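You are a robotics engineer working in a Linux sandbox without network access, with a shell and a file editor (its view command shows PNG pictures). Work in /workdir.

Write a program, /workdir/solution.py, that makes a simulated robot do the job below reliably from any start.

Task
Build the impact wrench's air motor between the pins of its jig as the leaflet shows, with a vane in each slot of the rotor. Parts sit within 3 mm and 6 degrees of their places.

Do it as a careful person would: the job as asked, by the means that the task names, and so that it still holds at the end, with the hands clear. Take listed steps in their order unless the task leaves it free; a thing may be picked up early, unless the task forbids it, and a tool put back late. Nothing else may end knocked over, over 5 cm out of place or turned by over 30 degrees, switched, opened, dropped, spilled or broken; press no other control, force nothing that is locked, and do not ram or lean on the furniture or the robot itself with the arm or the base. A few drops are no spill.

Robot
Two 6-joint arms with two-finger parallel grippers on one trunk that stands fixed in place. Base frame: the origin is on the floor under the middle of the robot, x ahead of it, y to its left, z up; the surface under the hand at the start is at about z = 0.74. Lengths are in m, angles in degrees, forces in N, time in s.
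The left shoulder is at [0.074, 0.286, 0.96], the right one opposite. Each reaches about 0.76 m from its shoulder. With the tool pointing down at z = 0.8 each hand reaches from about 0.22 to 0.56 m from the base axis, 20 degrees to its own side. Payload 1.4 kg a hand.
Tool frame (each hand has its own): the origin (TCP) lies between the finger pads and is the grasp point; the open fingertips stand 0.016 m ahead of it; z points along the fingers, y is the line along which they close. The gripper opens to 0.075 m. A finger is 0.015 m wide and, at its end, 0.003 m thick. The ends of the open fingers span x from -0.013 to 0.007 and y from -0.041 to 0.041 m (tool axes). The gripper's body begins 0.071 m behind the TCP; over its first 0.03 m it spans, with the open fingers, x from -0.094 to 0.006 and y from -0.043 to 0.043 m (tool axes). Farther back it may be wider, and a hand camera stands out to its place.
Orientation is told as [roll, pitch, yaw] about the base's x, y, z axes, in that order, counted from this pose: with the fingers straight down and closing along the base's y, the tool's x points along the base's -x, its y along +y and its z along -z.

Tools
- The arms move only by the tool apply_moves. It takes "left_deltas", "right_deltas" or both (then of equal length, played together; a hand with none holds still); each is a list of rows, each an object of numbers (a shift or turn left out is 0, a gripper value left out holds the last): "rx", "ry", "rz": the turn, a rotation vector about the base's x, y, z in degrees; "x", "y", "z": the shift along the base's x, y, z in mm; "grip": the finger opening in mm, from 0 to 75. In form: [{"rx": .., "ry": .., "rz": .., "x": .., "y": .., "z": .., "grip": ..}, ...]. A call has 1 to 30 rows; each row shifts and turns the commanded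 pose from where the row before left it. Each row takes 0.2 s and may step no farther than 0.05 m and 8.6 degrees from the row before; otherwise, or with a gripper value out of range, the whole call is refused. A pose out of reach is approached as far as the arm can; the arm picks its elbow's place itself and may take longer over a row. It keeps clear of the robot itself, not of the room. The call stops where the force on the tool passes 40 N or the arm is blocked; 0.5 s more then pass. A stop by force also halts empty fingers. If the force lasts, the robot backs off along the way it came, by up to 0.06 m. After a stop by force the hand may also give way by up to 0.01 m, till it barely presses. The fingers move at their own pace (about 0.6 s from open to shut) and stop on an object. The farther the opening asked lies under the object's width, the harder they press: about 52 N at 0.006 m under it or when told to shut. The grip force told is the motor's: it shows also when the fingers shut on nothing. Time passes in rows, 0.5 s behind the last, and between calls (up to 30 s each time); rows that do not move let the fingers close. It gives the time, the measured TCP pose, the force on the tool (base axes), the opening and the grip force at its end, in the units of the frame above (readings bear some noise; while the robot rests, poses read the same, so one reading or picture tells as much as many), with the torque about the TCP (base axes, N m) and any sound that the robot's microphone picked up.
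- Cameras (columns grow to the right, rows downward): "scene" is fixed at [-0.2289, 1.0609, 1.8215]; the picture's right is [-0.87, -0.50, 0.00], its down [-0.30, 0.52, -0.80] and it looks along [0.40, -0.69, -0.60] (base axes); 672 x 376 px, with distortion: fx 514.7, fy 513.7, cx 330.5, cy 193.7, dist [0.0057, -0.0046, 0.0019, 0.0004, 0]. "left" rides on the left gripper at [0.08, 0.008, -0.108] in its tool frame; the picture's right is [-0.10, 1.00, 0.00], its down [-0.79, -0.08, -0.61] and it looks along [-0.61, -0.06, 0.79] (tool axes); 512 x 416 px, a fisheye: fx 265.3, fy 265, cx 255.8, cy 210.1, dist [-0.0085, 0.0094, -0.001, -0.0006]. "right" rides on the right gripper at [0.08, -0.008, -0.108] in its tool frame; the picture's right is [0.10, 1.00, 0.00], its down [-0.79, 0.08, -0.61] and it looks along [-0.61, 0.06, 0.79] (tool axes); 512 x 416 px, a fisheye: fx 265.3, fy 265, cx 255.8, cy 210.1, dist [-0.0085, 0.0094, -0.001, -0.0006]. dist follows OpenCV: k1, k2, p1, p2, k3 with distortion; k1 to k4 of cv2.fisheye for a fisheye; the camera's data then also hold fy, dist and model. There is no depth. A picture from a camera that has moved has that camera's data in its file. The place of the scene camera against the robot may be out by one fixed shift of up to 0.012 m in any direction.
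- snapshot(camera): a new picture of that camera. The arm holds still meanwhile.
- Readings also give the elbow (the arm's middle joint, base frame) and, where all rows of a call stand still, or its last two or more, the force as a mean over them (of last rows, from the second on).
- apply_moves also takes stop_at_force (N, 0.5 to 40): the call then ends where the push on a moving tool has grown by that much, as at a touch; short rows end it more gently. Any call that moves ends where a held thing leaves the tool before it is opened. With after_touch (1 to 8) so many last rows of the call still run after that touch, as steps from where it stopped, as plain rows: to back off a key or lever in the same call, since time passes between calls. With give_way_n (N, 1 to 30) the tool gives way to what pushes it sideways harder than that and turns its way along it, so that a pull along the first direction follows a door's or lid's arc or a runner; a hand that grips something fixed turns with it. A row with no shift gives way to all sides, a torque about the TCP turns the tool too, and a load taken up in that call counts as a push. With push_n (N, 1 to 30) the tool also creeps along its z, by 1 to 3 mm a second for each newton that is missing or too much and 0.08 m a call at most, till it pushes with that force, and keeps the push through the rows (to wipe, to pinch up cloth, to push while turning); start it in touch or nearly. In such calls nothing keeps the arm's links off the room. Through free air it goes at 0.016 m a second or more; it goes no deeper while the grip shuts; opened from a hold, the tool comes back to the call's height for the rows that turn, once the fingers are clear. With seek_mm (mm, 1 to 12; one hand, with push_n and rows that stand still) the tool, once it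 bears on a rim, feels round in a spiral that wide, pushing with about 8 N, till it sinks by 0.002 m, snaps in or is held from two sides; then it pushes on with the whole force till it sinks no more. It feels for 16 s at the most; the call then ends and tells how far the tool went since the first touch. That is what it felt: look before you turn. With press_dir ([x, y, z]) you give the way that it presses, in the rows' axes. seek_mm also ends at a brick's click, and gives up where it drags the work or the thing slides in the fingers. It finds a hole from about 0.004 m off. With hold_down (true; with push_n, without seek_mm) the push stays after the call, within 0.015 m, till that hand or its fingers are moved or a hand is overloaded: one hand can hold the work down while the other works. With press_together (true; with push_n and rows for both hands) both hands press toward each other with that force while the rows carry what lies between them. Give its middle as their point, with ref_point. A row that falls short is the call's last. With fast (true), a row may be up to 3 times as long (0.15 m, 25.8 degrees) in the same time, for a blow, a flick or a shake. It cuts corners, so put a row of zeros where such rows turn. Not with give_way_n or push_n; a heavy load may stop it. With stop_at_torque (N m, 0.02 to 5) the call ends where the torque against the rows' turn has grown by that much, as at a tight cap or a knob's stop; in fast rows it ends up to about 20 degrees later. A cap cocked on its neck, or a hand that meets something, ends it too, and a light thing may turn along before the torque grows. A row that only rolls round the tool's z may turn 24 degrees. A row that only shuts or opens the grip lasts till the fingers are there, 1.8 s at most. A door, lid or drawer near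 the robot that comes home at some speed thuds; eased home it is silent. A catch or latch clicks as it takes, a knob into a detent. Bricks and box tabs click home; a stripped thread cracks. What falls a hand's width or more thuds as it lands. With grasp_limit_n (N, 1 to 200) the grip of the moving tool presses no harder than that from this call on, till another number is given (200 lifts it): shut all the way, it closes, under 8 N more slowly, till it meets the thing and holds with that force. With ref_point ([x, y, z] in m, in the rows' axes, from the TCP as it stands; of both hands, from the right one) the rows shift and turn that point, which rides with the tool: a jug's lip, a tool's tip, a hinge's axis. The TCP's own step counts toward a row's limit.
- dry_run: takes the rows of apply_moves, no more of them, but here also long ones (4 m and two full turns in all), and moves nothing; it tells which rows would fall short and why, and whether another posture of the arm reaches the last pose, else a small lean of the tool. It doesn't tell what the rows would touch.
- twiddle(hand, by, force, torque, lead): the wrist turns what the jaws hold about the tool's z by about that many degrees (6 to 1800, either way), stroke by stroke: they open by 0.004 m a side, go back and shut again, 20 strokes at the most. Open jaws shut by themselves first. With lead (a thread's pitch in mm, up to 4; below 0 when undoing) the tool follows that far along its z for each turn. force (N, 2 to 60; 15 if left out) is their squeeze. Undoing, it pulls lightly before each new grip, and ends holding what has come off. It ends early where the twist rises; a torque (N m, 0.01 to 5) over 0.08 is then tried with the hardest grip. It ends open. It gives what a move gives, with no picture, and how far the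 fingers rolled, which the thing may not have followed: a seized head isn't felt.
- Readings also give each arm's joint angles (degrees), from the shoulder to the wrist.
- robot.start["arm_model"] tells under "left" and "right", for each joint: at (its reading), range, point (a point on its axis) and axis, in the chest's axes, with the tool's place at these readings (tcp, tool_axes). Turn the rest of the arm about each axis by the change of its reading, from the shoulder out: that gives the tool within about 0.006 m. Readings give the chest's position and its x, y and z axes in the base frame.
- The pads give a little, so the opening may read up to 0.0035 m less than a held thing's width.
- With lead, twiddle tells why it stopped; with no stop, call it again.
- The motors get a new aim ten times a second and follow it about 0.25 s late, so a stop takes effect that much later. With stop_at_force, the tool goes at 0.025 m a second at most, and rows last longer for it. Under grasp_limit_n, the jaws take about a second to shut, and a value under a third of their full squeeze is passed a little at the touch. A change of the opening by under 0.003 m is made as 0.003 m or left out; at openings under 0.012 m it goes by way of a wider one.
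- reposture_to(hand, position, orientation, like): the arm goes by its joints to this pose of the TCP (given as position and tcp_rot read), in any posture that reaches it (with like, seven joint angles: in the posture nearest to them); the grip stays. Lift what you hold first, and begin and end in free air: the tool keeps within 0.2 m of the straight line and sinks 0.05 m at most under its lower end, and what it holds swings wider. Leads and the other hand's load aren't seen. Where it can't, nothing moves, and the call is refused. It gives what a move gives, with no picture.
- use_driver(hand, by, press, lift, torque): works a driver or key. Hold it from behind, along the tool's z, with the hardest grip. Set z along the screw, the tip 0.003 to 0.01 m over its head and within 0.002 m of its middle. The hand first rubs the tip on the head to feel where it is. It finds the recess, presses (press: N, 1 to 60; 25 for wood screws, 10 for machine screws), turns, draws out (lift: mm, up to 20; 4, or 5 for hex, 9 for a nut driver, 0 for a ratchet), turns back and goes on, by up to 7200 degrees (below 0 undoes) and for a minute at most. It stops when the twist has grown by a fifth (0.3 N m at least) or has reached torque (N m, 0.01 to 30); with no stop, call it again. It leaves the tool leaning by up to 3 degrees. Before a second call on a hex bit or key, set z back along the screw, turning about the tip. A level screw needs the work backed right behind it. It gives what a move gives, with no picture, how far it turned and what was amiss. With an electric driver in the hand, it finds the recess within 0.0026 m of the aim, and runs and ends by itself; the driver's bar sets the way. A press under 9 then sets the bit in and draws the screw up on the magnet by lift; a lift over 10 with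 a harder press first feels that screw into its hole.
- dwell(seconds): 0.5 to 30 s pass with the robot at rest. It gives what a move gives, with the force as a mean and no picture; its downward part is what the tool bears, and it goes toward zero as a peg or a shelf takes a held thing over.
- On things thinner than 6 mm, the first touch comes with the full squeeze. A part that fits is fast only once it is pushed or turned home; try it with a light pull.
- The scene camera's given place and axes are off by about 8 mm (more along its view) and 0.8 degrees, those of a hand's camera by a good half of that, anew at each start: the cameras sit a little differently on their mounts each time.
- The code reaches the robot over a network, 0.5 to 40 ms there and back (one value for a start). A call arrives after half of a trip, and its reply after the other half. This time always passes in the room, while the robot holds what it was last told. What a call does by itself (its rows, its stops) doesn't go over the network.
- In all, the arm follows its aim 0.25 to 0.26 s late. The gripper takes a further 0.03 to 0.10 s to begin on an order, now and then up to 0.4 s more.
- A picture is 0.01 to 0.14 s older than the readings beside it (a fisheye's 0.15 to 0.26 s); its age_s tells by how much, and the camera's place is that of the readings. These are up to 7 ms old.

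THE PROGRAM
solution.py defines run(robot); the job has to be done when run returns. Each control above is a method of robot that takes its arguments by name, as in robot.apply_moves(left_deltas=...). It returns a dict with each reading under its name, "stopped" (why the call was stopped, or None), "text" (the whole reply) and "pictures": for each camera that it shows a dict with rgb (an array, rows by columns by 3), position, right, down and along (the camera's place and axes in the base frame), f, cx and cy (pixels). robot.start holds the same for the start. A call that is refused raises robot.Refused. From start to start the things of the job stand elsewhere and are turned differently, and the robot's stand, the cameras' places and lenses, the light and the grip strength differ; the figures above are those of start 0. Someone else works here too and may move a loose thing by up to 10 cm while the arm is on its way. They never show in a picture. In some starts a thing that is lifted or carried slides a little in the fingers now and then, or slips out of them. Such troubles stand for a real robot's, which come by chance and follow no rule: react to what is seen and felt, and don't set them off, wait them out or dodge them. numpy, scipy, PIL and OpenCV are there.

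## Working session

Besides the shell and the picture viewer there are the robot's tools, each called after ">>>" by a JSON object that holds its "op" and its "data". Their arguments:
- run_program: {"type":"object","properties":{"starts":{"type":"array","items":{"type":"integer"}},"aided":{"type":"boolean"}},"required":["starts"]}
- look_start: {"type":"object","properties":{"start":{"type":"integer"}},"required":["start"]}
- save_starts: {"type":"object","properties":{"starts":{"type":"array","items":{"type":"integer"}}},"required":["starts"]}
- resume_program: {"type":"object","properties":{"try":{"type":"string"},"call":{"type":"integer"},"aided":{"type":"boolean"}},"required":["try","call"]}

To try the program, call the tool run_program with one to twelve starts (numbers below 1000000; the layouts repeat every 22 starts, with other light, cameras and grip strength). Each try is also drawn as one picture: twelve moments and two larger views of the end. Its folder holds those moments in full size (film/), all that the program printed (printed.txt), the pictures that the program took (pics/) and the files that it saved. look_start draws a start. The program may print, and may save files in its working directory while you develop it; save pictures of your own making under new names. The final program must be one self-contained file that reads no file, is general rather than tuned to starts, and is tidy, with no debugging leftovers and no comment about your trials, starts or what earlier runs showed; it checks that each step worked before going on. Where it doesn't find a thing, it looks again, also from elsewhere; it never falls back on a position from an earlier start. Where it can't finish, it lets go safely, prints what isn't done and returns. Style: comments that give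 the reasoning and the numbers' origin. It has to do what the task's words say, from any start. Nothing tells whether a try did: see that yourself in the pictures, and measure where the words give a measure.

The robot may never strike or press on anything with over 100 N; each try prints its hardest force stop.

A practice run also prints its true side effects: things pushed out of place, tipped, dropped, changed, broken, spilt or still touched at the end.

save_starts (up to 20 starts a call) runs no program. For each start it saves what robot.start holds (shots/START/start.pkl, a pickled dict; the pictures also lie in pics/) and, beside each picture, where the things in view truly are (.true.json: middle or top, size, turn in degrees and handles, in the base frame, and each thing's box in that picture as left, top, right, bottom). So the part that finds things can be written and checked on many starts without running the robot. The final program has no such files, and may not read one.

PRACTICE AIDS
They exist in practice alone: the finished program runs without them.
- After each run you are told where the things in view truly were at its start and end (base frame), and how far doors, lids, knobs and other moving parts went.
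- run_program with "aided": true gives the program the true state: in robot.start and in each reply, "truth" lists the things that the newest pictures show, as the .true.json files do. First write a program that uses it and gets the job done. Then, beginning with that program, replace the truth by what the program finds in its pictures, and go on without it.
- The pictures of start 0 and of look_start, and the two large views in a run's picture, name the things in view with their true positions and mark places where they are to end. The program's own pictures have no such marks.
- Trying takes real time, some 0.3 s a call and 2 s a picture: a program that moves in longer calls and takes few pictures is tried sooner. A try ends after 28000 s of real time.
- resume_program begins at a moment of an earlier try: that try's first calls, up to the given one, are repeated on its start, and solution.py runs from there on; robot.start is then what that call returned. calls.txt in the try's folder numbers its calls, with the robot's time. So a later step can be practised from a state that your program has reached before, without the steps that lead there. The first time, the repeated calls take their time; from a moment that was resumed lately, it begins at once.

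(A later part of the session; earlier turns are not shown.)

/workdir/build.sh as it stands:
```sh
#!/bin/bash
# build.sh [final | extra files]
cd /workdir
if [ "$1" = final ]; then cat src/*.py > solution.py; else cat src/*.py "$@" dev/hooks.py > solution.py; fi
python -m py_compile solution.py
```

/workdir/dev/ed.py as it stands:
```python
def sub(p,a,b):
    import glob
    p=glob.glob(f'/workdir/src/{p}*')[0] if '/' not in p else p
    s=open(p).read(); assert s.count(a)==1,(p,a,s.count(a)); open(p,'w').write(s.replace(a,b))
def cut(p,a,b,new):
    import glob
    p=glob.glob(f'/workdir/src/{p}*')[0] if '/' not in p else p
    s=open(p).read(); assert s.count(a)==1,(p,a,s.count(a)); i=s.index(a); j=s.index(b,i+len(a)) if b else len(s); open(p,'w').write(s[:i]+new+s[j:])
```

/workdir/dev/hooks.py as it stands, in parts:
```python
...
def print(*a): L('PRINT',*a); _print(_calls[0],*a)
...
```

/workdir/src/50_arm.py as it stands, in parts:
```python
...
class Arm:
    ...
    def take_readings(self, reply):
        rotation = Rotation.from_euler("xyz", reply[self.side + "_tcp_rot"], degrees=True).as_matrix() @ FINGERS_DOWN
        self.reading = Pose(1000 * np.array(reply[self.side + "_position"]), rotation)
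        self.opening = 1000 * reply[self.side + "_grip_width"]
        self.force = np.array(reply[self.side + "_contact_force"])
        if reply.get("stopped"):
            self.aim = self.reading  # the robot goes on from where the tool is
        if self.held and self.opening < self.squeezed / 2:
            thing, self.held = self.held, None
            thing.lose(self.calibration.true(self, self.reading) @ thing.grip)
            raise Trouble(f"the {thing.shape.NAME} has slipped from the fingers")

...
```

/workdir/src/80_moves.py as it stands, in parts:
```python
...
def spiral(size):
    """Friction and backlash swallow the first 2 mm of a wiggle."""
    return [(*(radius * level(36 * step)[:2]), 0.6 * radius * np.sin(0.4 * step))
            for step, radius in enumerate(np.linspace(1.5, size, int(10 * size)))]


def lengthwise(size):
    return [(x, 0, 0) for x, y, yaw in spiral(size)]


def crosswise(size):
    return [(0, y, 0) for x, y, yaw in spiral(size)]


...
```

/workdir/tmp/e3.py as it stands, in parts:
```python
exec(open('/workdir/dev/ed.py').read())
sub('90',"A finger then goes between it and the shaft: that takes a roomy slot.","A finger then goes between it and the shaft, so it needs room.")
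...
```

```bash
cd /workdir && python - <<'E'
exec(open('/workdir/dev/ed.py').read())
sub('50','''        self.force = np.array(reply[self.side + "_contact_force"])\n''','')
sub('80',"return [(x, 0, 0) for x, y, yaw in spiral(size)]","return [(x, 0, 0) for x, _, _ in spiral(size)]")
sub('80',"return [(0, y, 0) for x, y, yaw in spiral(size)]","return [(0, y, 0) for _, y, _ in spiral(size)]")
E
cat dev/hooks.py; cat dev/stat.py; cat tmp/h5.py; cat tmp/resume.txt
```

```text
# ---- development hooks (not part of the final program)
import pickle, time, traceback, builtins, os, glob
np.set_printoptions(precision=1,suppress=True,linewidth=170)
_log=open('log.txt','w'); _n=[0]; _t0=time.process_time(); _calls=[0]
def L(*a):
    builtins.print(f'[{_calls[0]}]',*a,file=_log,flush=True)
_print=print
def print(*a): L('PRINT',*a); _print(_calls[0],*a)
_names={'black end plate':'black','motor cylinder':'cyl','slotted rotor':'rotor','bronze end plate':'bronze','fibre vane':'vane','vane rack':'rack'}
TRUTH={}
class Spy:
    def __init__(s,r): s.r=r; s.start=r.start; s.Refused=r.Refused; s.truth=None
    def __getattr__(s,n):
        f=getattr(s.r,n)
        def g(**k):
            _calls[0]+=1; o=f(**k)
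            for l in o.get('text','').split('\n'):
                if 'short' in l or 'reach' in l: L('TEXT',l[:200])
            if o.get('stopped') or 'sound' in o.get('text','').lower() or 'hear' in o.get('text','').lower(): L('STOP/SOUND',n,o.get('stopped'),[l for l in o['text'].split('\n') if 'sound' in l.lower() or 'hear' in l.lower()])
            if n=='snapshot':
                s.pic=o['pictures'][k['camera']]; s.picn=_calls[0]; t=o.get('truth')
                if t: TRUTH[s.picn]=[(_names[x['name']],*np.round(1000*np.array(x['centre'])).astype(int).tolist(),int(x['yaw']),int(x['tilt'])) for x in (t['things'] if isinstance(t,dict) else t) if x['name'] in _names]
            return o
        return g
VIEWS={}
def P(p): return f'{p.p} y{p.yaw:.1f} t{p.tilt:.1f}' if p else 'None'
_look=Bench.look
def look(self,arm,*a):
    v=_look(self,arm,*a)
    v.n=self.robot.picn; VIEWS[v.n]=state(self,arm,v.tool); v.rec=VIEWS[v.n]
    L('look',arm.side,'A' if v.anchored else '-','tool',v.tool.p,'corr',v.tool.minus(self.calibration.true(arm,arm.reading)),'lag',arm.reading.minus(arm.aim)[:3],'open %.1f'%arm.opening,'F',arm.force,('held '+P(v.tool@arm.held.grip)) if arm.held else '')
    return v
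def things_of(b): return [(type(t.shape).__name__,(t.pose.p,t.pose.R) if t.pose else None,(t.grip.p,t.grip.R) if t.grip else None) for t in b.things]
def state(b,arm,tool):
    return dict(pic=b.robot.pic,side=arm.side,tool=(tool.p,tool.R),mount=(arm.mount.p,arm.mount.R),opening=arm.opening,things=things_of(b))
Bench.look=look
def seeing(name):
    f=getattr(Bench,name)
    def see(self,view,thing,*a,**k):
        before=thing.pose; ok=f(self,view,thing,*a,**k)
        if thing is self.jig or name=='see' and thing.holder is self.jig: return ok
        if thing.holder is self.rack:
            if not ok: L('  see vane False')
            return ok
        L(' ',name,thing.shape.NAME,ok,'%.2f/%d'%(_last[0].score,_last[0].count),P(thing.pose if ok else _last[0].pose),'moved',thing.pose.minus(before) if before and ok else '')
        if hasattr(view,'rec'): view.rec['things']=things_of(self)
        return ok
    setattr(Bench,name,see)
seeing('see'); seeing('see_seated')
_last=[None]; _locate=locate
def locate(*a,**k):
    _last[0]=_locate(*a,**k); return _last[0]
_find=Bench.find
def find(self,thing,*a):
    ok=_find(self,thing,*a); L('find',thing.shape.NAME,ok,P(thing.pose) if ok else '','cpu %.0f'%(time.process_time()-_t0))
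    if thing is self.leaflet or not ok:
        for k,v in enumerate(self.overview): VIEWS[10000*self.surveys+k]=dict(pic=v.pic,side='',tool=(v.tool.p,v.tool.R),mount=((v.tool.inv()@v.pose).p,(v.tool.inv()@v.pose).R),opening=75,things=things_of(self))
    return ok
Bench.find=find
_ff=find_fallen
def find_fallen(views,shape,spot,known):
    t=time.process_time(); f=_ff(views,shape,spot,known); L('  fallen',shape.NAME,[v.n for v in views],'spot',spot.p,'%.2f'%f.score,P(f.pose),'head %.0f'%heading(f.pose.R[:,2]),'%.0fs'%(time.process_time()-t)); return f
_vi=View.__init__
def vi(self,pic): _vi(self,pic); self.pic=pic
View.__init__=vi
_mg=Bench.measure_grip
def mg(self,view,thing,others):
    before=thing.grip; _mg(self,view,thing,others)
    f=fit(view,thing.shape,thing.grip,play_in_grip(thing),others,(1.2,)); L('  grip %.2f/%d'%(f.score,f.count),thing.grip.minus(before))
Bench.measure_grip=mg
_sf=vane_off_hub
def vane_off_hub(view,pose):
    r=_sf(view,pose); L('  slot %.0f'%pose.yaw,r if r is None else '%.1f'%r); return r
_plan=Handling.plan
def plan(self,thing,*a,**k):
    t=time.process_time(); m=_plan(self,thing,*a,**k)
    def att(T): z=T.R[:,2]; yaw=heading(np.cross(T.R[:,1],EZ)); return f'yaw {yaw:.0f} lean {np.degrees(np.arctan2(z@level(yaw),-z[2])):.0f}'
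    if m: L('plan',thing.shape.NAME,m.arm.side,'merit %.0f'%m.merit,'pick',att(thing.pose@m.grasp),'set',att(m.goal@m.grasp),'goal',P(m.goal),'%.1fs'%(time.process_time()-t))
    else: L('plan',thing.shape.NAME,'none %.1fs'%(time.process_time()-t))
    return m
Handling.plan=plan
def traced(cls,name):
    f=getattr(cls,name)
    def g(self,*a,**k):
        L('>>',name,*[P(x) if isinstance(x,Pose) else x for x in a if isinstance(x,(Pose,int,float))])
        try: r=f(self,*a,**k)
        except Trouble as e: L('<< TROUBLE',name,e); raise
        if name=='lower': L('<<',name,'%.1f'%r[2])
        return r
    setattr(cls,name,g)
for _m in ('align','lower','let_go','close_on','set_down','enter','seat'): traced(Handling,_m)
_miss=Handling.miss
def miss(self,*a,**k):
    m=_miss(self,*a,**k); L('  miss',m); return m
Handling.miss=miss
# checkpoints: tmp/resume.txt names one to go on from
class _Pk(pickle.Pickler):
    def persistent_id(s,o):
        if isinstance(o,type) and globals().get(o.__name__) is o and o.__module__==Pose.__module__: return o.__name__
        if isinstance(o,Spy): return '@robot'
        if isinstance(o,View): return '@view'
class _Un(pickle.Unpickler):
    def persistent_load(s,i): return s.robot if i=='@robot' else None if i=='@view' else globals()[i]
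_step=Job.step
def step(self):
    with open(f'ck{_calls[0]}.pkl','wb') as f: _Pk(f).dump(self.__dict__)
    L('STEP',self.missing()[:1],len(self.missing()),'doubt' if self.in_doubt else ''); _step(self)
Job.step=step
_ji=Job.__init__
def ji(self,robot):
    if robot.start['time_s']>0.5:
        f=open('/workdir/tmp/resume.txt').read().strip(); u=_Un(open(f,'rb')); u.robot=robot; self.__dict__.update(u.load()); _calls[0]=int(os.path.basename(f)[2:-4])
    else: _ji(self,robot)
Job.__init__=ji
_run=run
def run(robot):
    try: _run(Spy(robot))
    except BaseException:
        L(traceback.format_exc()); _print(traceback.format_exc()[-600:])
    finally:
        L('cpu %.0f'%(time.process_time()-_t0)); pickle.dump(VIEWS,open('views.pkl','wb')); pickle.dump(TRUTH,open('truth.pkl','wb'))
_fg=Arm.fingers
def fg(self,o):
    _fg(self,o)
    if o==0: L('  shut at %.1f'%self.opening)
Arm.fingers=fg
_flv=find_fallen_vane
def find_fallen_vane(views,shape,spot,known):
    f=_flv(views,shape,spot,known); L('  lying vane',[v.n for v in views],'spot',spot.p,'%.2f'%f.score,f.pose@(EZ*20),'head %.0f'%heading(f.pose.R[:,2]),'stands' if f.pose.tilt<10 else 'edge' if abs(f.pose.R[2,0])>.7 else 'flat'); return f
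_ffv=Job.fit_next_vane
def ffv(self):
    if self.vanes and not self.vanes[0].pose:
        if not self.overview[0]: self.survey()
        for k,v in enumerate(self.overview):
            VIEWS[10000*self.surveys+k]=dict(pic=v.pic,side='',tool=(v.tool.p,v.tool.R),mount=((v.tool.inv()@v.pose).p,(v.tool.inv()@v.pose).R),opening=75,things=things_of(self))
        L('  spots',[s.p.astype(int).tolist() for s in likely_spots(self.overview,Vane(),self.known())],'last',self.vanes[0].last.p)
    return _ffv(self)
Job.fit_next_vane=ffv
# stat.py prefix : per-run digest of troubles, slides, stops
import sys,glob,re,numpy as np,pickle,os
num=lambda s:[float(x) for x in re.findall(r'-?\d+\.?\d*',s)]
for d in sorted(glob.glob(f'/workdir/runs/{sys.argv[1]}*/')):
    if not os.path.exists(d+'log.txt'): continue
    Ls=open(d+'log.txt').read().split('\n'); ev=[]; first=True; low=[]; lowsee=[]; al=[]; lag=0; name=''
    for l in Ls:
        m=re.match(r'\[(\d+)\] +(.*)',l)
        if not m:
            if 'Error' in l: ev.append(l[:80])
            continue
        n,t=int(m[1]),m[2]
        if t.startswith('plan'): name=t.split()[1]
        if '>> close_on' in t: first=True
        if t.startswith('grip'):
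            v=num(t); g=np.array(v[2:])
            if (np.abs(g[:3]).max()>(3.5 if first else 1.8) or np.abs(g[3:]).max()>(5 if first else 3.5)): ev.append(f'{n}:{name} slid{"1" if first else ""} {g.round().astype(int).tolist()}'.replace(', ',' '))
            if v[0]<.4 and (first or v[1]>80): ev.append(f'{n}:{name} gripscore {v[0]}/{v[1]:.0f}')
            first=False
        if t.startswith('<< lower') and num(t)[0]>3.5: low.append(n)
        if t.startswith('see') and 'True' in t:
            s=float(re.search(r'True (\S+)/',t)[1])
            if s<.5: lowsee.append(f'{n}:{s}')
        if t.startswith('look'):
            g=np.abs(num(t.split('lag')[1].split('open')[0])); lag=max(lag,g[:2].max())
        if t.startswith('STOP') or t.startswith('PRINT') : ev.append(f'{n}:'+t.replace('PRINT ','').replace('; looking again','')[:110])
        if '<< TROUBLE enter' in t or '<< TROUBLE seat' in t: ev.append(f'{n}:(in) '+t[17:60])
    S=int(d.split('start')[-1][:-1])
    print(f'{S} L{S%22} lag {lag:.0f} cpu {Ls[-2].split()[-1][:4]} high@{low} lowsee {" ".join(lowsee)}\n   ',' | '.join(ev[:int(sys.argv[2]) if len(sys.argv)>2 else 14]))
# last truth with vanes in view: heading:r/yaw relative to the rotor's slots
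import pickle,glob,sys,os,numpy as np
for d in sorted(sum((glob.glob(f'/workdir/runs/{a}*') for a in sys.argv[1:]),[])):
    T=pickle.load(open(d+'/truth.pkl','rb')); L=open(d+'/log.txt').read().split('\n'); res={}
    turns=[int(l[1:l.index(']')]) for l in L if 'plan rotor' in l]; n0=turns[-1]+18
    for k in sorted(T):
        r=[x for x in T[k] if x[0]=='rotor']
        if k<n0 or not r: continue
        r=r[0]; ry=r[4]
        for x in T[k]:
            rad=np.hypot(x[1]-r[1],x[2]-r[2])
            if x[0]=='vane' and rad<22 and x[3]<791:
                a=np.degrees(np.arctan2(x[2]-r[2],x[1]-r[1])); res[int(round((a-30)/60)%6)]='%4.1f/%+d'%(rad,(x[4]-30+30)%60-30)
    print(d[-3:],'rotor %+d'%((ry-30+30)%60-30),'turns',len(turns)-1,' '.join(res.get(k,'   -   ') for k in range(6)))
/workdir/runs/049_start350/ck413.pkl
```

```bash
cd /workdir && sed -i "s/,'F',arm.force//" dev/hooks.py && ./build.sh dev/vdrop.py && echo ok
```

```text
ok
```

>>> {"op": "run_program", "data": {"starts": [358,368,369,370,371,372], "aided": true}}

```text
start 358: the program ran to its end; ended at 911 s after 616 calls; force stops 0; side effects: none; picture: runs/053_start358/film.png
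truly, at the start (base frame, m): black end plate middle [0.419, 0.079, 0.746], turned 63.0 degrees; motor cylinder middle [0.593, 0.223, 0.76], turned 70.0 degrees; slotted rotor middle [0.546, -0.083, 0.783], turned -87.0 degrees; bronze end plate middle [0.497, 0.2, 0.746], turned 15.0 degrees; fibre vane middle [0.433, -0.054, 0.764], turned -87.0 degrees; fibre vane middle [0.478, -0.052, 0.764], turned -87.0 degrees; fibre vane middle [0.435, -0.089, 0.764], turned -87.0 degrees; fibre vane middle [0.48, -0.086, 0.764], turned -87.0 degrees; fibre vane middle [0.437, -0.124, 0.764], turned -87.0 degrees; fibre vane middle [0.482, -0.121, 0.764], turned -87.0 degrees; small oil bottle middle [0.396, -0.457, 0.783], turned -90.0 degrees; care kit tray middle [0.231, -0.382, 0.752], turned -90.0 degrees; red pot lid middle [0.398, -0.378, 0.745], turned 90.0 degrees; vane rack middle [0.498, -0.086, 0.749], turned -87.0 degrees; chisel grease pot middle [0.396, -0.287, 0.76], turned -90.0 degrees; spare motor brush middle [0.471, -0.387, 0.754], turned -90.0 degrees
truly, at the end (base frame, m): black end plate middle [0.551, 0.055, 0.762], turned 90.0 degrees; motor cylinder middle [0.551, 0.055, 0.788], turned -90.0 degrees; slotted rotor middle [0.551, 0.055, 0.793], turned 150.0 degrees; bronze end plate middle [0.551, 0.055, 0.814], turned -90.0 degrees; care kit tray middle [0.231, -0.382, 0.752], turned -90.0 degrees; small oil bottle middle [0.396, -0.457, 0.783], turned -90.0 degrees; red pot lid middle [0.398, -0.378, 0.745], turned 90.0 degrees; chisel grease pot middle [0.396, -0.287, 0.76], turned -90.0 degrees; spare motor brush middle [0.471, -0.387, 0.754], turned -90.0 degrees; spare motor brush middle [0.471, -0.327, 0.754], turned -90.0 degrees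; shaft rack middle [0.596, 0.47, 0.753], turned -90.0 degrees
62 the cylinder is not where it was; looking again
274 the vane has slipped from the fingers; looking again
616 the air motor is built

start 368: the program ran to its end; ended at 1548 s after 920 calls; force stops 1, the hardest at 40 N; side effects: none; picture: runs/053_start368/film.png
truly, at the start (base frame, m): black end plate middle [0.372, 0.136, 0.746], turned 120.0 degrees; motor cylinder middle [0.47, 0.339, 0.76], turned 137.0 degrees; slotted rotor middle [0.46, -0.115, 0.783], turned -95.0 degrees; bronze end plate middle [0.47, 0.222, 0.746], turned -31.0 degrees; fibre vane middle [0.353, -0.071, 0.764], turned -95.0 degrees; fibre vane middle [0.397, -0.075, 0.764], turned -95.0 degrees; fibre vane middle [0.35, -0.106, 0.764], turned -95.0 degrees; fibre vane middle [0.395, -0.11, 0.764], turned -95.0 degrees; fibre vane middle [0.347, -0.141, 0.764], turned -95.0 degrees; fibre vane middle [0.392, -0.145, 0.764], turned -95.0 degrees; chisel grease pot middle [0.346, -0.287, 0.76], turned -90.0 degrees; spare motor brush middle [0.421, -0.327, 0.754], turned -90.0 degrees; vane rack middle [0.413, -0.111, 0.749], turned -95.0 degrees; red pot lid middle [0.348, -0.378, 0.745], turned 90.0 degrees; spare motor brush middle [0.421, -0.387, 0.754], turned -90.0 degrees; care kit tray middle [0.181, -0.382, 0.752], turned -90.0 degrees
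truly, at the end (base frame, m): black end plate middle [0.501, 0.055, 0.762], turned 90.0 degrees; motor cylinder middle [0.501, 0.055, 0.788], turned -91.0 degrees; slotted rotor middle [0.501, 0.055, 0.793], turned 150.0 degrees; bronze end plate middle [0.47, 0.222, 0.746], turned -31.0 degrees; fibre vane middle [0.555, -0.155, 0.741], turned 87.0 degrees; small oil bottle middle [0.346, -0.457, 0.783], turned -90.0 degrees; red pot lid middle [0.348, -0.378, 0.745], turned 90.0 degrees; care kit tray middle [0.181, -0.382, 0.752], turned -90.0 degrees; steel planet gear middle [0.366, 0.404, 0.746], turned -90.0 degrees; steel planet gear middle [0.366, 0.456, 0.746], turned -90.0 degrees; chisel grease pot middle [0.346, -0.287, 0.76], turned -90.0 degrees; spare motor brush middle [0.421, -0.387, 0.754], turned -90.0 degrees; spare motor brush middle [0.421, -0.327, 0.754], turned -90.0 degrees; small ball bearing middle [0.421, 0.455, 0.744], turned -90.0 degrees; knurled nut middle [0.476, 0.49, 0.749], turned 90.0 degrees; knurled nut middle [0.476, 0.55, 0.749], turned 90.0 degrees
278 the right arm was stopped (stopped in row 1 (right hand): the force on the tool passed its limit at 40 N (the readings are from after the stop); the commanded pose is now the measured one); looking again
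333 the vane has slipped from the fingers; looking again
422 the vane is not where it was; looking again
644 the vane is not where it was; looking again
683 the vane is not where it was; looking again
722 the vane is not where it was; looking again
761 the vane is not where it was; looking again
800 the vane is not where it was; looking again
839 the vane is not where it was; looking again
878 the vane is not where it was; looking again
917 the vane is not where it was; looking again
920 not done: vane, bronze end plate

start 369: the program ran to its end; ended at 1530 s after 887 calls; force stops 0; side effects: none; picture: runs/053_start369/film.png
truly, at the start (base frame, m): black end plate middle [0.447, 0.164, 0.746], turned -135.0 degrees; motor cylinder middle [0.458, 0.265, 0.76], turned 7.0 degrees; slotted rotor middle [0.583, -0.098, 0.762], turned -102.0 degrees; bronze end plate middle [0.393, 0.047, 0.746], turned -54.0 degrees; fibre vane middle [0.391, -0.06, 0.764], turned -94.0 degrees; fibre vane middle [0.436, -0.063, 0.764], turned -94.0 degrees; fibre vane middle [0.389, -0.094, 0.764], turned -94.0 degrees; fibre vane middle [0.434, -0.098, 0.764], turned -94.0 degrees; fibre vane middle [0.386, -0.129, 0.764], turned -94.0 degrees; fibre vane middle [0.431, -0.133, 0.764], turned -94.0 degrees; chisel grease pot middle [0.346, -0.287, 0.76], turned -90.0 degrees; vane rack middle [0.452, -0.099, 0.749], turned -94.0 degrees; spare motor brush middle [0.421, -0.327, 0.754], turned -90.0 degrees; red pot lid middle [0.348, -0.377, 0.745], turned 90.0 degrees; care kit tray middle [0.181, -0.382, 0.752], turned -90.0 degrees; spare motor brush middle [0.421, -0.387, 0.754], turned -90.0 degrees
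truly, at the end (base frame, m): black end plate middle [0.501, 0.055, 0.762], turned -90.0 degrees; motor cylinder middle [0.501, 0.055, 0.788], turned -90.0 degrees; slotted rotor middle [0.501, 0.055, 0.793], turned 30.0 degrees; bronze end plate middle [0.501, 0.055, 0.814], turned -91.0 degrees; small oil bottle middle [0.346, -0.457, 0.783], turned -90.0 degrees; red pot lid middle [0.348, -0.377, 0.745], turned 90.0 degrees; care kit tray middle [0.181, -0.382, 0.752], turned -90.0 degrees; chisel grease pot middle [0.346, -0.287, 0.76], turned -90.0 degrees; spare motor brush middle [0.421, -0.387, 0.754], turned -90.0 degrees; spare motor brush middle [0.421, -0.327, 0.754], turned -90.0 degrees; motor pinion middle [0.546, 0.398, 0.772], turned -90.0 degrees; black planet carrier middle [0.546, 0.462, 0.773], turned -90.0 degrees; shaft rack middle [0.546, 0.47, 0.753], turned -90.0 degrees; output carrier middle [0.546, 0.538, 0.774], turned -90.0 degrees; vane rack middle [0.453, -0.099, 0.749], turned -94.0 degrees
267 the vane has slipped from the fingers; looking again
665 the vane has gone down beside its place; looking again
887 the air motor is built

start 370: the program ran to its end; ended at 1054 s after 656 calls; force stops 0; side effects: none; picture: runs/053_start370/film.png
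truly, at the start (base frame, m): black end plate middle [0.384, 0.111, 0.746], turned 101.0 degrees; motor cylinder middle [0.493, 0.127, 0.76], turned -112.0 degrees; slotted rotor middle [0.548, -0.147, 0.758], turned -123.0 degrees; bronze end plate middle [0.391, 0.025, 0.746], turned -100.0 degrees; fibre vane middle [0.371, -0.062, 0.764], turned -110.0 degrees; fibre vane middle [0.414, -0.078, 0.764], turned -110.0 degrees; fibre vane middle [0.359, -0.095, 0.764], turned -110.0 degrees; fibre vane middle [0.402, -0.111, 0.764], turned -110.0 degrees; fibre vane middle [0.347, -0.128, 0.764], turned -110.0 degrees; fibre vane middle [0.39, -0.143, 0.764], turned -110.0 degrees; vane rack middle [0.419, -0.117, 0.749], turned -110.0 degrees; chisel grease pot middle [0.346, -0.337, 0.76], turned -90.0 degrees; spare motor brush middle [0.421, -0.377, 0.754], turned -90.0 degrees; care kit tray middle [0.181, -0.432, 0.752], turned -90.0 degrees; red pot lid middle [0.348, -0.427, 0.745], turned 90.0 degrees; spare motor brush middle [0.421, -0.437, 0.754], turned -90.0 degrees
truly, at the end (base frame, m): black end plate middle [0.501, 0.006, 0.762], turned 90.0 degrees; motor cylinder middle [0.501, 0.005, 0.788], turned -90.0 degrees; slotted rotor middle [0.501, 0.005, 0.793], turned 90.0 degrees; bronze end plate middle [0.501, 0.005, 0.814], turned -91.0 degrees; chisel grease pot middle [0.346, -0.337, 0.76], turned -90.0 degrees; care kit tray middle [0.181, -0.432, 0.752], turned -90.0 degrees; small oil bottle middle [0.346, -0.507, 0.783], turned -90.0 degrees; red pot lid middle [0.348, -0.427, 0.745], turned 90.0 degrees; spare motor brush middle [0.421, -0.377, 0.754], turned -90.0 degrees; spare motor brush middle [0.421, -0.437, 0.754], turned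 -90.0 degrees; vane rack middle [0.419, -0.117, 0.749], turned -109.0 degrees
191 the vane has slipped from the fingers; looking again
656 the air motor is built

start 371: the program ran to its end; ended at 977 s after 602 calls; force stops 0; side effects: none; picture: runs/053_start371/film.png
truly, at the start (base frame, m): black end plate middle [0.366, 0.193, 0.746], turned 17.0 degrees; motor cylinder middle [0.416, -0.023, 0.76], turned -48.0 degrees; slotted rotor middle [0.525, -0.161, 0.783], turned -99.0 degrees; bronze end plate middle [0.54, 0.212, 0.746], turned -121.0 degrees; fibre vane middle [0.422, -0.108, 0.764], turned -99.0 degrees; fibre vane middle [0.466, -0.115, 0.764], turned -99.0 degrees; fibre vane middle [0.416, -0.143, 0.764], turned -99.0 degrees; fibre vane middle [0.46, -0.15, 0.764], turned -99.0 degrees; fibre vane middle [0.41, -0.177, 0.764], turned -99.0 degrees; fibre vane middle [0.455, -0.184, 0.764], turned -99.0 degrees; small oil bottle middle [0.346, -0.507, 0.783], turned -90.0 degrees; care kit tray middle [0.181, -0.432, 0.752], turned -90.0 degrees; red pot lid middle [0.348, -0.427, 0.745], turned 90.0 degrees; chisel grease pot middle [0.346, -0.337, 0.76], turned -90.0 degrees; spare motor brush middle [0.421, -0.437, 0.754], turned -90.0 degrees; spare motor brush middle [0.421, -0.377, 0.754], turned -90.0 degrees
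truly, at the end (base frame, m): black end plate middle [0.501, 0.006, 0.762], turned -90.0 degrees; motor cylinder middle [0.501, 0.005, 0.788], turned -91.0 degrees; slotted rotor middle [0.501, 0.005, 0.793], turned -88.0 degrees; bronze end plate middle [0.54, 0.212, 0.746], turned -121.0 degrees; steel planet gear middle [0.366, 0.406, 0.746], turned -90.0 degrees; steel planet gear middle [0.366, 0.354, 0.746], turned -90.0 degrees; steel planet gear middle [0.366, 0.458, 0.746], turned -90.0 degrees; vane rack middle [0.475, -0.153, 0.749], turned -99.0 degrees; small ball bearing middle [0.421, 0.405, 0.744], turned -90.0 degrees; bronze planet gear middle [0.421, 0.453, 0.745], turned -90.0 degrees; bronze planet gear middle [0.421, 0.505, 0.745], turned -90.0 degrees; knurled nut middle [0.476, 0.44, 0.749], turned 90.0 degrees; knurled nut middle [0.476, 0.5, 0.749], turned 90.0 degrees; chisel grease pot middle [0.346, -0.337, 0.76], turned -90.0 degrees; black planet carrier middle [0.546, 0.412, 0.773], turned -90.0 degrees; motor pinion middle [0.546, 0.348, 0.772], turned -90.0 degrees
248 the vane has slipped from the fingers; looking again
442 a vane is not to be found; looking again
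513 a vane is not to be found; looking again
576 a vane is not to be found; looking again
solution.py", line 2225, in run
    job.step()
    ~~~~~~~~^^
  File "solution.py", line 2379, in step
    L('STEP',self.missing()[:1],len(self.missing()),'doubt' if self.in_doubt else ''); _step(self)
                                                                                       ~~~~~^^^^^^
  File "solution.py", line 1961, in step
    self.fit_next_vane()
    ~~~~~~~~~~~~~~~~~~^^
  File "solution.py", line 2409, in ffv
    return _ffv(self)
  File "solution.py", line 2264, in fnv
    if _tries[0]>3: raise KeyboardInterrupt
                    ^^^^^^^^^^^^^^^^^^^^^^^
KeyboardInterrupt

start 372: the program ran to its end; ended at 973 s after 629 calls; force stops 0; side effects: none; picture: runs/053_start372/film.png
truly, at the start (base frame, m): black end plate middle [0.48, 0.155, 0.746], turned -97.0 degrees; motor cylinder middle [0.415, 0.032, 0.76], turned -165.0 degrees; slotted rotor middle [0.59, -0.088, 0.783], turned -81.0 degrees; bronze end plate middle [0.536, 0.315, 0.746], turned 126.0 degrees; fibre vane middle [0.475, -0.071, 0.764], turned -81.0 degrees; fibre vane middle [0.519, -0.064, 0.764], turned -81.0 degrees; fibre vane middle [0.48, -0.106, 0.764], turned -81.0 degrees; fibre vane middle [0.525, -0.098, 0.764], turned -81.0 degrees; fibre vane middle [0.486, -0.14, 0.764], turned -81.0 degrees; fibre vane middle [0.53, -0.133, 0.764], turned -81.0 degrees; chisel grease pot middle [0.396, -0.287, 0.76], turned -90.0 degrees; steel planet gear middle [0.416, 0.456, 0.746], turned -90.0 degrees; steel planet gear middle [0.416, 0.404, 0.746], turned -90.0 degrees; steel planet gear middle [0.416, 0.508, 0.746], turned -90.0 degrees; care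 kit tray middle [0.231, -0.382, 0.752], turned -90.0 degrees; steel planet gear middle [0.416, 0.56, 0.746], turned -90.0 degrees
truly, at the end (base frame, m): black end plate middle [0.551, 0.055, 0.762], turned -90.0 degrees; motor cylinder middle [0.551, 0.056, 0.788], turned -90.0 degrees; slotted rotor middle [0.551, 0.056, 0.793], turned -91.0 degrees; bronze end plate middle [0.551, 0.055, 0.814], turned 89.0 degrees; care kit tray middle [0.231, -0.382, 0.752], turned -90.0 degrees; small oil bottle middle [0.396, -0.457, 0.783], turned -90.0 degrees; red pot lid middle [0.398, -0.377, 0.745], turned 90.0 degrees; steel planet gear middle [0.416, 0.404, 0.746], turned -90.0 degrees; steel planet gear middle [0.416, 0.456, 0.746], turned -90.0 degrees; chisel grease pot middle [0.396, -0.287, 0.76], turned -90.0 degrees; steel planet gear middle [0.416, 0.508, 0.746], turned -90.0 degrees; spare motor brush middle [0.471, -0.387, 0.754], turned -90.0 degrees; small ball bearing middle [0.471, 0.455, 0.744], turned -90.0 degrees; spare motor brush middle [0.471, -0.327, 0.754], turned -90.0 degrees; steel planet gear middle [0.416, 0.56, 0.746], turned -90.0 degrees; bronze planet gear middle [0.471, 0.503, 0.745], turned -90.0 degrees
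169 the vane has slipped from the fingers; looking again
629 the air motor is built
```

```bash
cd /workdir; cat dev/vl.sh; python dev/stat.py 053; python tmp/h5.py 053; awk -F'[][]' '$2>=255 && $2<=290' runs/053_start368/log.txt | cut -c1-220; sed -n 272,282p runs/053_start368/calls.txt | cut -c1-400
```

```text
#!/bin/bash
grep "STEP\|FORCED\|lying vane\|spots\|TROUBLE\|plan vane\|see vane\|shut at\|>> enter\|<< lower\|>> seat" runs/$1/log.txt | awk -F'[][]' -v a=$2 -v b=$3 '$2>=a && $2<=b' | cut -c1-${4:-150}
358 L6 lag 4 cpu 150 high@[382, 609] lowsee 188:0.45 191:0.43 266:0.47 269:0.48
    62:the cylinder is not where it was | 196:vane gripscore 0.34/60 | 274:the vane has slipped from the fingers | 324:vane gripscore 0.39/60 | 616:the air motor is built
368 L16 lag 3 cpu 297 high@[591] lowsee 
    278:STOP/SOUND apply_moves stopped in row 1 (right hand): the force on the tool passed its limit at 40 N (the read | 278:the right arm was stopped (stopped in row 1 (right hand): the force on the tool passed its limit at 40 N (the  | 304:STOP/SOUND apply_moves None ['heard: thud'] | 333:the vane has slipped from the fingers | 422:the vane is not where it was | 644:the vane is not where it was | 683:the vane is not where it was | 722:the vane is not where it was | 761:the vane is not where it was | 800:the vane is not where it was | 839:the vane is not where it was | 878:the vane is not where it was | 917:the vane is not where it was | 920:not done: vane, bronze end plate
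369 L17 lag 6 cpu 305 high@[541, 545, 549, 555, 559, 563, 569, 574, 579, 591, 595, 599, 605, 609, 613, 619, 624, 629, 644, 648, 652, 658] lowsee 624:0.49 655:0.41
    265:STOP/SOUND apply_moves None ['heard: thud'] | 267:the vane has slipped from the fingers | 529:vane gripscore 0.21/55 | 579:(in) the vane doesn't go in | 629:(in) the vane doesn't go in | 665:(in) he vane has gone down beside its place | 665:the vane has gone down beside its place | 887:the air motor is built
370 L18 lag 4 cpu 198 high@[] lowsee 136:0.49
    141:rotor slid1 [1 0 -4 1 -1 1] | 189:STOP/SOUND apply_moves None ['heard: thud'] | 191:the vane has slipped from the fingers | 656:the air motor is built
371 L19 lag 4 cpu 204 high@[360] lowsee 
    248:the vane has slipped from the fingers | 365:STOP/SOUND apply_moves None ['heard: thud'] | 442:a vane is not to be found | 513:a vane is not to be found | 576:a vane is not to be found
372 L20 lag 6 cpu 155 high@[100, 361] lowsee 158:0.49 161:0.47 164:0.47 209:0.48 212:0.48 215:0.48 557:0.28
    169:the vane has slipped from the fingers | 260:vane gripscore 0.35/53 | 629:the air motor is built
358 rotor +0 turns 3 12.5/+0 12.0/+0 11.7/+0 13.0/+0 13.0/+0 12.5/+0
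368 rotor +0 turns 4 14.8/-1    -    12.5/-3 13.0/-3 14.0/-2 14.8/-2
369 rotor +0 turns 4 13.9/+0 14.0/+0 13.0/-2 12.5/+0 13.0/+0 12.5/-1
370 rotor +0 turns 5 13.9/+0 14.0/+0 13.0/+0 12.5/+0 15.0/+2 14.8/+1
371 rotor +2 turns 0 14.4/+1    -    12.5/+2 11.7/+2 13.0/+2 12.5/+1
372 rotor -1 turns 3    -    12.0/+0 12.5/+0 12.5/+0 14.0/+0    -   
[255] look left A tool [  0.7  21.  100.5] corr [ 0.6  0.6 -0.1  0.   0.2  0.1] lag [-0.2 -0.2  1.3] open 1.9 held [ 0.3 13.7 54.6] y-90.2 t5.3
[255]   see_seated rotor True 0.82/101 [ 0.2  0.3 28. ] y30.4 t0.0 moved [-0.  -0.  -0.   0.  -0.   0.4]
[255]   miss [ 0.4  0.2 -0.4 -0.4 -0.3 -0.6]
[255] << lower -0.4
[255] >> lower [ 5.2  9.  24.5] y-120.0 t5.0
[258] look left A tool [ 0.7 18.4 97.5] corr [ 0.7  0.8 -0.2  0.2  0.1  0.2] lag [-0.2  0.5  0.8] open 1.9 held [ 0.2 11.3 51.5] y-90.0 t5.0
[258]   see_seated rotor True 0.83/99 [ 0.2  0.4 28. ] y30.5 t0.1 moved [ 0.   0.1  0.  -0.  -0.   0.1]
[258]   miss [-0.6  0.1 -0.9 -0.4  0.  -0.5]
[258] << lower -0.9
[258] >> let_go
[262] look left A tool [  1.   17.4 122.9] corr [ 0.6  0.7 -0.4  0.2  0.1  0.1] lag [ 0.3 -0.4 -1.5] open 13.0 
[262]   see_seated rotor True 0.82/154 [ 0.2  0.5 28. ] y29.8 t0.1 moved [ 0.   0.1  0.1 -0.  -0.  -0.7]
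[265] look left A tool [  0.3   1.2 117.1] corr [ 1.   0.4 -0.6  0.   0.3  0. ] lag [-0.8  0.7 -0.2] open 13.0 
[265]   see_seated rotor True 0.80/174 [-0.4  0.1 28. ] y29.4 t0.0 moved [-0.6 -0.4 -0.   0.1 -0.  -0.4]
[265]   slot 89 3.0
[265] STEP ['vane'] 4 
[265] plan vane right merit 87 pick yaw 86 lean 34 set yaw 90 lean 40 goal [ -0.4 -11.8  52.5] y-90.0 t5.0 0.4s
[265] plan vane right merit 87 pick yaw 86 lean 34 set yaw 89 lean 40 goal [ -0.5 -11.8  52.5] y-90.6 t5.0 0.4s
[265] >> close_on
[271] look right A tool [-110.9 -176.9   78.3] corr [-2.  -2.6  1.4 -0.3 -0.1 -0.5] lag [ 0.7 -1.   0.2] open 24.0 
[271]   see rack True 0.68/256 [ -92.9 -168.3    1.5] y-94.9 t0.4 moved [-2.3 -1.   0.2  1.1  0.4 -1. ]
[274] look right - tool [-113.6 -175.1   59.4] corr [-2.9 -4.3  0.8 -0.4 -0.2 -0.5] lag [-0.1 -1.2  0.7] open 24.0 
[274]   see rack True 0.68/251 [ -94.1 -169.9    1. ] y-95.0 t0.4 moved [-1.1 -1.6 -0.5 -0.1 -0.  -0.1]
[277] look right - tool [-113.2 -174.3   48.7] corr [-2.8 -4.4  0.8 -0.4 -0.2 -0.5] lag [ 0.  -0.7  0.4] open 24.0 
[277]   see rack True 0.66/246 [ -93.  -170.8    0.9] y-95.0 t0.3 moved [ 1.1 -0.9 -0.1  0.   0.1 -0.1]
[278] STOP/SOUND apply_moves stopped in row 1 (right hand): the force on the tool passed its limit at 40 N (the readings are from after the stop); the commanded pose is now the measured one []
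[278] << TROUBLE close_on the right arm was stopped (stopped in row 1 (right hand): the force on the tool passed its limit at 40 N (the readings are from after the stop); the commanded pose is now the measured one)
[278] PRINT the right arm was stopped (stopped in row 1 (right hand): the force on the tool passed its limit at 40 N (the readings are from after the stop); the commanded pose is now the measured one); looking again
[278] STEP ['vane'] 4 doubt
[285] look left A tool [  0.3  -1.  116.4] corr [ 0.1 -1.1 -0.   0.   0.3 -0.3] lag [ 0.2  0.2 -1.5] open 13.0 
[285]   see_seated rotor True 0.82/157 [-0.4  0.1 28.1] y29.6 t0.0 moved [-0.   0.   0.1  0.  -0.   0.2]
[285]   slot 30 -0.0
[285]   slot 90 3.2
[285]   slot 150 None
[285]   slot -150 None
[285]   slot -90 None
[288] look left A tool [  0.9  -1.  118.1] corr [-0.3 -0.9 -0.   0.6 -0.3 -0.2] lag [ 1.2 -0.2  0.2] open 13.0 
[288]   see_seated rotor True 0.83/156 [-0.4 -0.4 28. ] y29.6 t0.0 moved [ 0.  -0.5 -0.2 -0.  -0.   0.1]
[288]   slot -30 0.2
272 392.9 s apply_moves
273 393.9 s dwell
274 393.9 s snapshot
275 395.6 s apply_moves
276 396.7 s dwell
277 396.7 s snapshot
278 397.8 s apply_moves
279 398.8 s dwell
280 398.8 s snapshot
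281 406.8 s apply_moves
282 407.8 s apply_moves
```

```bash
cd /workdir && awk -F'[][]' '$2>=288 && $2<=425' runs/053_start368/log.txt | grep -v "see_seated\|slot " | cut -c1-200; python - <<'E'
import pickle
T=pickle.load(open('/workdir/runs/053_start368/truth.pkl','rb'))
for k in sorted(T):
    if 268<k<320: print(k,[x for x in T[k] if x[0] in('vane','rack')])
E
cat dev/show.py | head -30
```

```text
[288] look left A tool [  0.9  -1.  118.1] corr [-0.3 -0.9 -0.   0.6 -0.3 -0.2] lag [ 1.2 -0.2  0.2] open 13.0 
[304] STOP/SOUND apply_moves None ['heard: thud']
[315] find rack True [ -90.2 -166.     3.7] y-94.8 t0.4 cpu 78
[315] find bronze end plate True [-31.2 167.    0.3] y-31.3 t0.2 cpu 80
[315] STEP ['vane'] 4 
[315] plan vane right merit 87 pick yaw 85 lean 35 set yaw 90 lean 40 goal [ -0.4 -12.3  52.5] y-90.0 t5.0 0.4s
[315] plan vane right merit 87 pick yaw 85 lean 35 set yaw 90 lean 40 goal [ -0.4 -12.3  52.5] y-90.4 t5.0 0.5s
[315] >> close_on
[319] look right A tool [-154.4 -137.5   81.4] corr [-2.  -2.8  2.3 -0.4  0.1 -0.1] lag [-2.3 -1.4 -1. ] open 23.8 
[319]   see rack True 0.66/213 [ -93.2 -168.9    3.3] y-95.0 t0.1 moved [-3.  -2.9 -0.3 -0.3 -0.3 -0.2]
[322] look right - tool [-152.7 -135.5   61.4] corr [-2.9 -3.8  2.3 -0.5  0.  -0.1] lag [-1.4 -1.  -0.8] open 23.8 
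[322]   see rack True 0.68/232 [ -94.3 -168.5    2.9] y-94.8 t0.1 moved [-1.1  0.4 -0.4  0.1 -0.1  0.1]
[325] look right - tool [-154.  -134.6   50.5] corr [-2.9 -3.9  2.3 -0.5  0.  -0.1] lag [-1.6 -0.9 -1.2] open 23.8 
[325]   see rack True 0.66/228 [ -93.2 -169.5    2.7] y-95.1 t0.2 moved [ 1.  -1.  -0.1 -0.  -0.1 -0.3]
[328] look right - tool [-153.1 -135.4   50.3] corr [-2.9 -3.9  2.3 -0.5  0.  -0.1] lag [-2.1 -1.  -1.5] open 23.8 
[328]   see rack True 0.67/230 [ -93.6 -169.5    2.7] y-95.1 t0.2 moved [-0.3 -0.  -0.   0.  -0.  -0. ]
[329]   shut at 1.9
[332]   shut at 0.0
[332] FORCED drop vane share 0.37
[333] PRINT the vane has slipped from the fingers; looking again
[333] STEP ['vane'] 4 doubt
[339] look left A tool [  0.5  -0.4 117.2] corr [ 0.2 -0.4  0.4  0.   0.1 -0.1] lag [ 0.3  0.  -1.1] open 75.1 
[342] look left A tool [ -0.1   0.3 114.8] corr [-0.1 -0.5 -0.7  0.6 -0.1 -0.1] lag [ 0.1  0.6 -2.3] open 75.1 
[368] find rack True [ -91.1 -165.4    3.3] y-94.6 t0.3 cpu 93
[368] find bronze end plate True [-31.5 168.3   0.5] y-29.2 t0.3 cpu 94
[368] STEP ['vane'] 4 
[368] plan vane left merit 65 pick yaw -95 lean 35 set yaw -30 lean 35 goal [-10.5   5.6  43. ] y-30.0 t0.0 0.6s
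[368] plan vane left merit 65 pick yaw -95 lean 35 set yaw -30 lean 35 goal [-10.4   5.6  43. ] y-30.4 t0.0 0.6s
[368] >> close_on
[373] look left - tool [-104.5 -119.5   78.3] corr [0. 0. 0. 0. 0. 0.] lag [ 0.1  0.2 -0.8] open 23.8 
[373]   see rack True 0.60/228 [ -89.6 -166.4    1. ] y-94.2 t1.1 moved [ 1.5 -1.  -2.3 -0.9 -0.   0.3]
[376] look left - tool [-103.5 -120.2   57.9] corr [-0.  0.  0. -0. -0. -0.] lag [ 0.2  0.1 -1. ] open 23.8 
[376]   see rack True 0.56/223 [ -88.7 -165.4    0.8] y-94.1 t0.9 moved [ 0.9  1.  -0.2  0.2  0.   0.1]
[379] look left - tool [-102.9 -118.9   47.6] corr [-0.  0.  0.  0.  0. -0.] lag [-0.   0.4 -1.4] open 23.8 
[379]   see rack True 0.57/218 [ -89.8 -166.5    1.2] y-94.1 t0.6 moved [-1.1 -1.2  0.4  0.3 -0.1 -0.1]
[382] look left - tool [-103.9 -121.    49.4] corr [-0.  0.  0.  0.  0.  0.] lag [ 0.1  0.1 -0.7] open 23.8 
[382]   see rack True 0.56/220 [ -89.9 -166.6    0.9] y-94.3 t0.8 moved [-0.1 -0.  -0.2 -0.3  0.1 -0.1]
[383]   shut at 1.9
[387]   grip 0.60/51 [-0.4  0.1 -0.6  0.   0.   0. ]
[387] look left A tool [-19.3   9.5 138.3] corr [-1.1 -0.2  0.6 -0.2 -0.2 -0.2] lag [ 0.3 -0.6 -0.6] open 1.9 held [-11.7   4.9  93.9] y-30.9 t0.2
[387] >> enter [-6.2 10.8 40. ] y-60.0 t0.0
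[387] >> align [-6.2 10.8 43. ] y-60.0 t0.0
[390]   grip 0.53/51 [-0.1 -0.1 -0.1  0.   0.   0. ]
[390] look left A tool [-17.7  12.1 115.8] corr [-0.4  1.3  0.5 -0.2 -0.2  0.1] lag [ 0.4 -0.2  0. ] open 1.9 held [-9.9  7.6 71.5] y-29.5 t0.3
[390]   miss [ 0.5  1.5  0.4 -0.  -0.3  0.9]
[393]   grip 0.67/52 [ 0.5 -0.1  0.7  0.  -0.   0. ]
[393] look left A tool [-18.9  12.  114.7] corr [ 0.   1.5  0.4 -0.3 -0.1  0. ] lag [-0.2  0.5 -0.7] open 1.9 held [-11.8   7.4  69.4] y-30.5 t0.6
[393]   miss [-1.2  0.2 -1.5 -0.4  0.5 -0.6]
[396]   grip 0.69/51 [-0.5 -0.1 -0.7  0.   0.  -0. ]
[396] look left A tool [-18.   10.5 116.4] corr [ 0.1  1.1  0.3 -0.2 -0.1 -0.1] lag [ 0.3  0.  -0.1] open 1.9 held [-10.7   5.8  72. ] y-30.1 t0.3
[396]   miss [ 0.7 -0.5  0.9 -0.3  0.1  0.2]
[399]   grip 0.66/53 [ 0.6  0.   0.8  0.1  0.  -0. ]
[399] look left A tool [-19.1  11.9 115. ] corr [-0.2  1.4  0.5 -0.3 -0.1  0. ] lag [-0.4  0.6 -0.9] open 1.9 held [-11.7   7.3  69.6] y-30.7 t0.0
[399]   miss [-1.   0.4 -1.5 -0.1  0.  -0.9]
[402]   grip 0.66/53 [ 0.  -0.1  0.   0.1  0.   0. ]
[402] look left A tool [-18.   10.  116.2] corr [-0.1  1.3  0.4 -0.2 -0.1  0. ] lag [ 0.6 -0.7 -0.6] open 1.9 held [-10.4   5.5  70.8] y-29.9 t0.2
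[402]   miss [ 1.  -0.7 -0.1 -0.  -0.1  0.5]
[405]   grip 0.62/53 [ 0.   0.1  0.1  0.1  0.  -0. ]
[405] look left A tool [-18.4  11.1 116.7] corr [-0.1  1.6  0.4 -0.2 -0.1 -0. ] lag [ 0.2 -0.2 -0.2] open 1.9 held [-10.9   6.7  71.2] y-30.5 t0.1
[405]   miss [ 0.   0.1  0.1 -0.1  0.  -0. ]
[405] >> lower [-6.2 10.8 33. ] y-60.0 t0.0
[408] look left A tool [-18.7  10.4 106.9] corr [-0.1  1.5  0.3 -0.1 -0.2 -0. ] lag [-0.  -0.7  0.2] open 1.9 held [-11.1   6.1  61.4] y-30.5 t0.1
[408]   miss [ 0.1 -0.5  0.4  0.1 -0.  -0.1]
[408] << lower 0.4
[408] >> seat [-6.2 10.8 27. ] y-60.0 t0.0
[408] >> lower [-6.2 10.8 27. ] y-60.0 t0.0
[411] look left A tool [-19.2  10.8  99.5] corr [-0.5  1.   0.4 -0.2 -0.3 -0. ] lag [-0.1  0.3 -1.1] open 1.9 held [-11.6   6.4  54. ] y-30.5 t0.1
[411]   miss [-0.4 -0.5 -1.1  0.1  0.   0.1]
[411] << lower -1.1
[411] >> lower [-5.2  9.  15. ] y-60.0 t0.0
[414] look left A tool [-18.8  10.8  87.6] corr [-0.   1.5  0.1 -0.2 -0.3  0.1] lag [-2.   0.6 -0.9] open 1.9 held [-11.4   6.8  42.1] y-30.9 t0.6
[414]   miss [-2.6 -0.2 -1.1  0.4  0.4 -0.5]
[414] << lower -1.1
[414] >> let_go
[418] look left A tool [-16.9   9.6 113.8] corr [-0.5  0.8  0.1 -0.2 -0.2 -0.1] lag [ 0.4  0.1 -2.6] open 13.0 
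[418] STEP ['vane'] 3 
[418] plan vane left merit 66 pick yaw -94 lean 41 set yaw 30 lean 40 goal [-10.3  -5.8  43. ] y30.0 t0.0 0.8s
[418] plan vane left merit 65 pick yaw -94 lean 41 set yaw 29 lean 40 goal [-10.4  -5.7  43. ] y29.3 t0.0 0.8s
[418] >> close_on
[422] look left - tool [-105.8 -154.1   76.7] corr [0. 0. 0. 0. 0. 0.] lag [0.5 0.5 0.5] open 24.0 
[422]   see rack True 0.61/210 [ -89.8 -166.3    0.9] y-94.5 t0.8 moved [ 0.2  0.3 -0.1  0.   0.2 -0.2]
[422]   see vane False
[422] << TROUBLE close_on the vane is not where it was
[422] PRINT the vane is not where it was; looking again
[422] STEP ['vane'] 3 doubt
271 [('vane', 351, -71, 764, -94, 0), ('vane', 396, -75, 764, -95, 0), ('vane', 501, 70, 788, -90, 0), ('vane', 393, -110, 764, -95, 3), ('rack', 412, -111, 749, -94, 0)]
274 [('vane', 351, -71, 764, -94, 0), ('vane', 396, -75, 764, -95, 0), ('vane', 501, 70, 788, -90, 0), ('vane', 393, -110, 764, -95, 3), ('rack', 412, -111, 749, -94, 0)]
277 [('vane', 351, -71, 764, -94, 0), ('vane', 396, -75, 764, -95, 0), ('vane', 501, 70, 788, -90, 0), ('vane', 393, -110, 764, -95, 3), ('rack', 412, -111, 749, -94, 0)]
280 [('vane', 353, -69, 764, -95, 0), ('vane', 398, -73, 764, -95, 0), ('vane', 501, 70, 788, -90, 0), ('vane', 394, -108, 765, -94, 3), ('rack', 413, -109, 749, -95, 0)]
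285 [('vane', 352, -69, 764, -95, 0), ('vane', 397, -73, 764, -95, 0), ('vane', 501, 70, 788, -90, 0), ('vane', 251, -403, 966, 159, 35), ('rack', 412, -110, 749, -95, 0)]
288 [('vane', 352, -69, 764, -95, 0), ('vane', 397, -73, 764, -95, 0), ('vane', 251, -403, 966, 159, 35), ('vane', 511, 61, 788, 30, 0), ('vane', 511, 49, 788, -30, 0), ('rack', 412, -110, 749, -95, 0)]
292 [('vane', 352, -69, 764, -95, 0), ('vane', 397, -73, 764, -95, 0), ('vane', 251, -403, 966, 159, 35)]
295 [('vane', 352, -69, 764, -95, 0), ('vane', 397, -73, 764, -95, 0), ('vane', 251, -403, 966, 159, 35)]
298 [('vane', 352, -69, 764, -95, 0), ('vane', 397, -73, 764, -95, 0), ('vane', 251, -403, 966, 159, 35), ('rack', 412, -110, 749, -95, 0)]
301 [('vane', 352, -69, 764, -95, 0), ('vane', 397, -73, 764, -95, 0), ('vane', 251, -403, 966, 159, 35), ('rack', 412, -110, 749, -95, 0)]
306 [('vane', 352, -69, 764, -95, 0), ('vane', 397, -73, 764, -95, 0), ('vane', 555, -155, 741, 87, 90), ('rack', 412, -110, 749, -95, 0)]
309 [('vane', 352, -69, 764, -95, 0), ('vane', 397, -73, 764, -95, 0), ('vane', 555, -155, 741, 87, 90), ('rack', 412, -110, 749, -95, 0)]
312 [('vane', 352, -69, 764, -95, 0), ('vane', 397, -73, 764, -95, 0), ('vane', 555, -155, 741, 87, 90), ('rack', 412, -110, 749, -95, 0)]
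315 [('vane', 352, -69, 764, -95, 0), ('vane', 397, -73, 764, -95, 0), ('vane', 555, -155, 741, 87, 90), ('rack', 412, -110, 749, -95, 0)]
319 [('vane', 352, -69, 764, -95, 0), ('vane', 397, -73, 764, -95, 0), ('vane', 555, -155, 741, 87, 90), ('rack', 412, -110, 749, -95, 0)]
# show.py run cols size which [zoom] : overlays of looks. which: comma list of call numbers or a:b ; zoom: class name to crop round
exec(open('/workdir/dev/common.py').read())
def load_view(rec):
    v=View(rec['pic']); T=[(globals()[n](),Pose(*p) if p else None,Pose(*g) if g else None) for n,p,g in rec['things']]
    v.place(Pose(*rec['tool']),Pose(*rec['mount']),[(Hand(rec['opening']),Pose())]+[(s,g) for s,p,g in T if g]); v.T=T
    return v
def draw(v,size,zoom=None,marks=True):
    items=[]; crop=[0,0,512,416]; hand=v.hand; known=[(s,p) for s,p,g in v.T if p and not g]; pts=[]
    for s,p,g in v.T:
        if g: v.hand=hand[:1]; e=placed(visible_edges(v,s,v.tool@g,known),v.tool@g); v.hand=hand
        elif p: e=placed(visible_edges(v,s,p,[k for k in known if k[0] is not s]),p)
        else: continue
        if len(e):
            items.append(e)
            if zoom and (type(s).__name__ in zoom.split('+') or 'held' in zoom and g): pts.append(v.pixels(e[:,:3]))
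    if zoom and zoom[0].isdigit(): crop=[int(x) for x in zoom.split(',')]
    elif pts:
        a=np.vstack(pts); c=(a.min(0)+a.max(0))/2; r=np.ptp(a,axis=0).max()/2+15
        crop=[*np.maximum(c-r,0).astype(int),*np.minimum(c+r,[512,416]).astype(int)]
    return overlay(v,items if marks else [],size,crop)
if __name__=='__main__':
    ims=[]
    for run in sys.argv[1].split(','):
        V=pickle.load(open(glob.glob(f'/workdir/runs/*{run}/views.pkl')[-1],'rb')); w=sys.argv[4]
        ns=[n for n in V if int(w.split(':')[0])<=n<=int(w.split(':')[1])] if ':' in w else [int(x) for x in w.split(',')]
        for n in ns:
            im=draw(load_view(V[n]),int(sys.argv[3]),sys.argv[5] if len(sys.argv)>5 and sys.argv[5]!='-' else None,len(sys.argv)<7); cv2.putText(im,f'{run[-6:]}:{n}',(4,14),0,.5,(0,255,255),1); ims.append(im)
    sheet(ims,int(sys.argv[2]),'/workdir/tmp/a.png')
```

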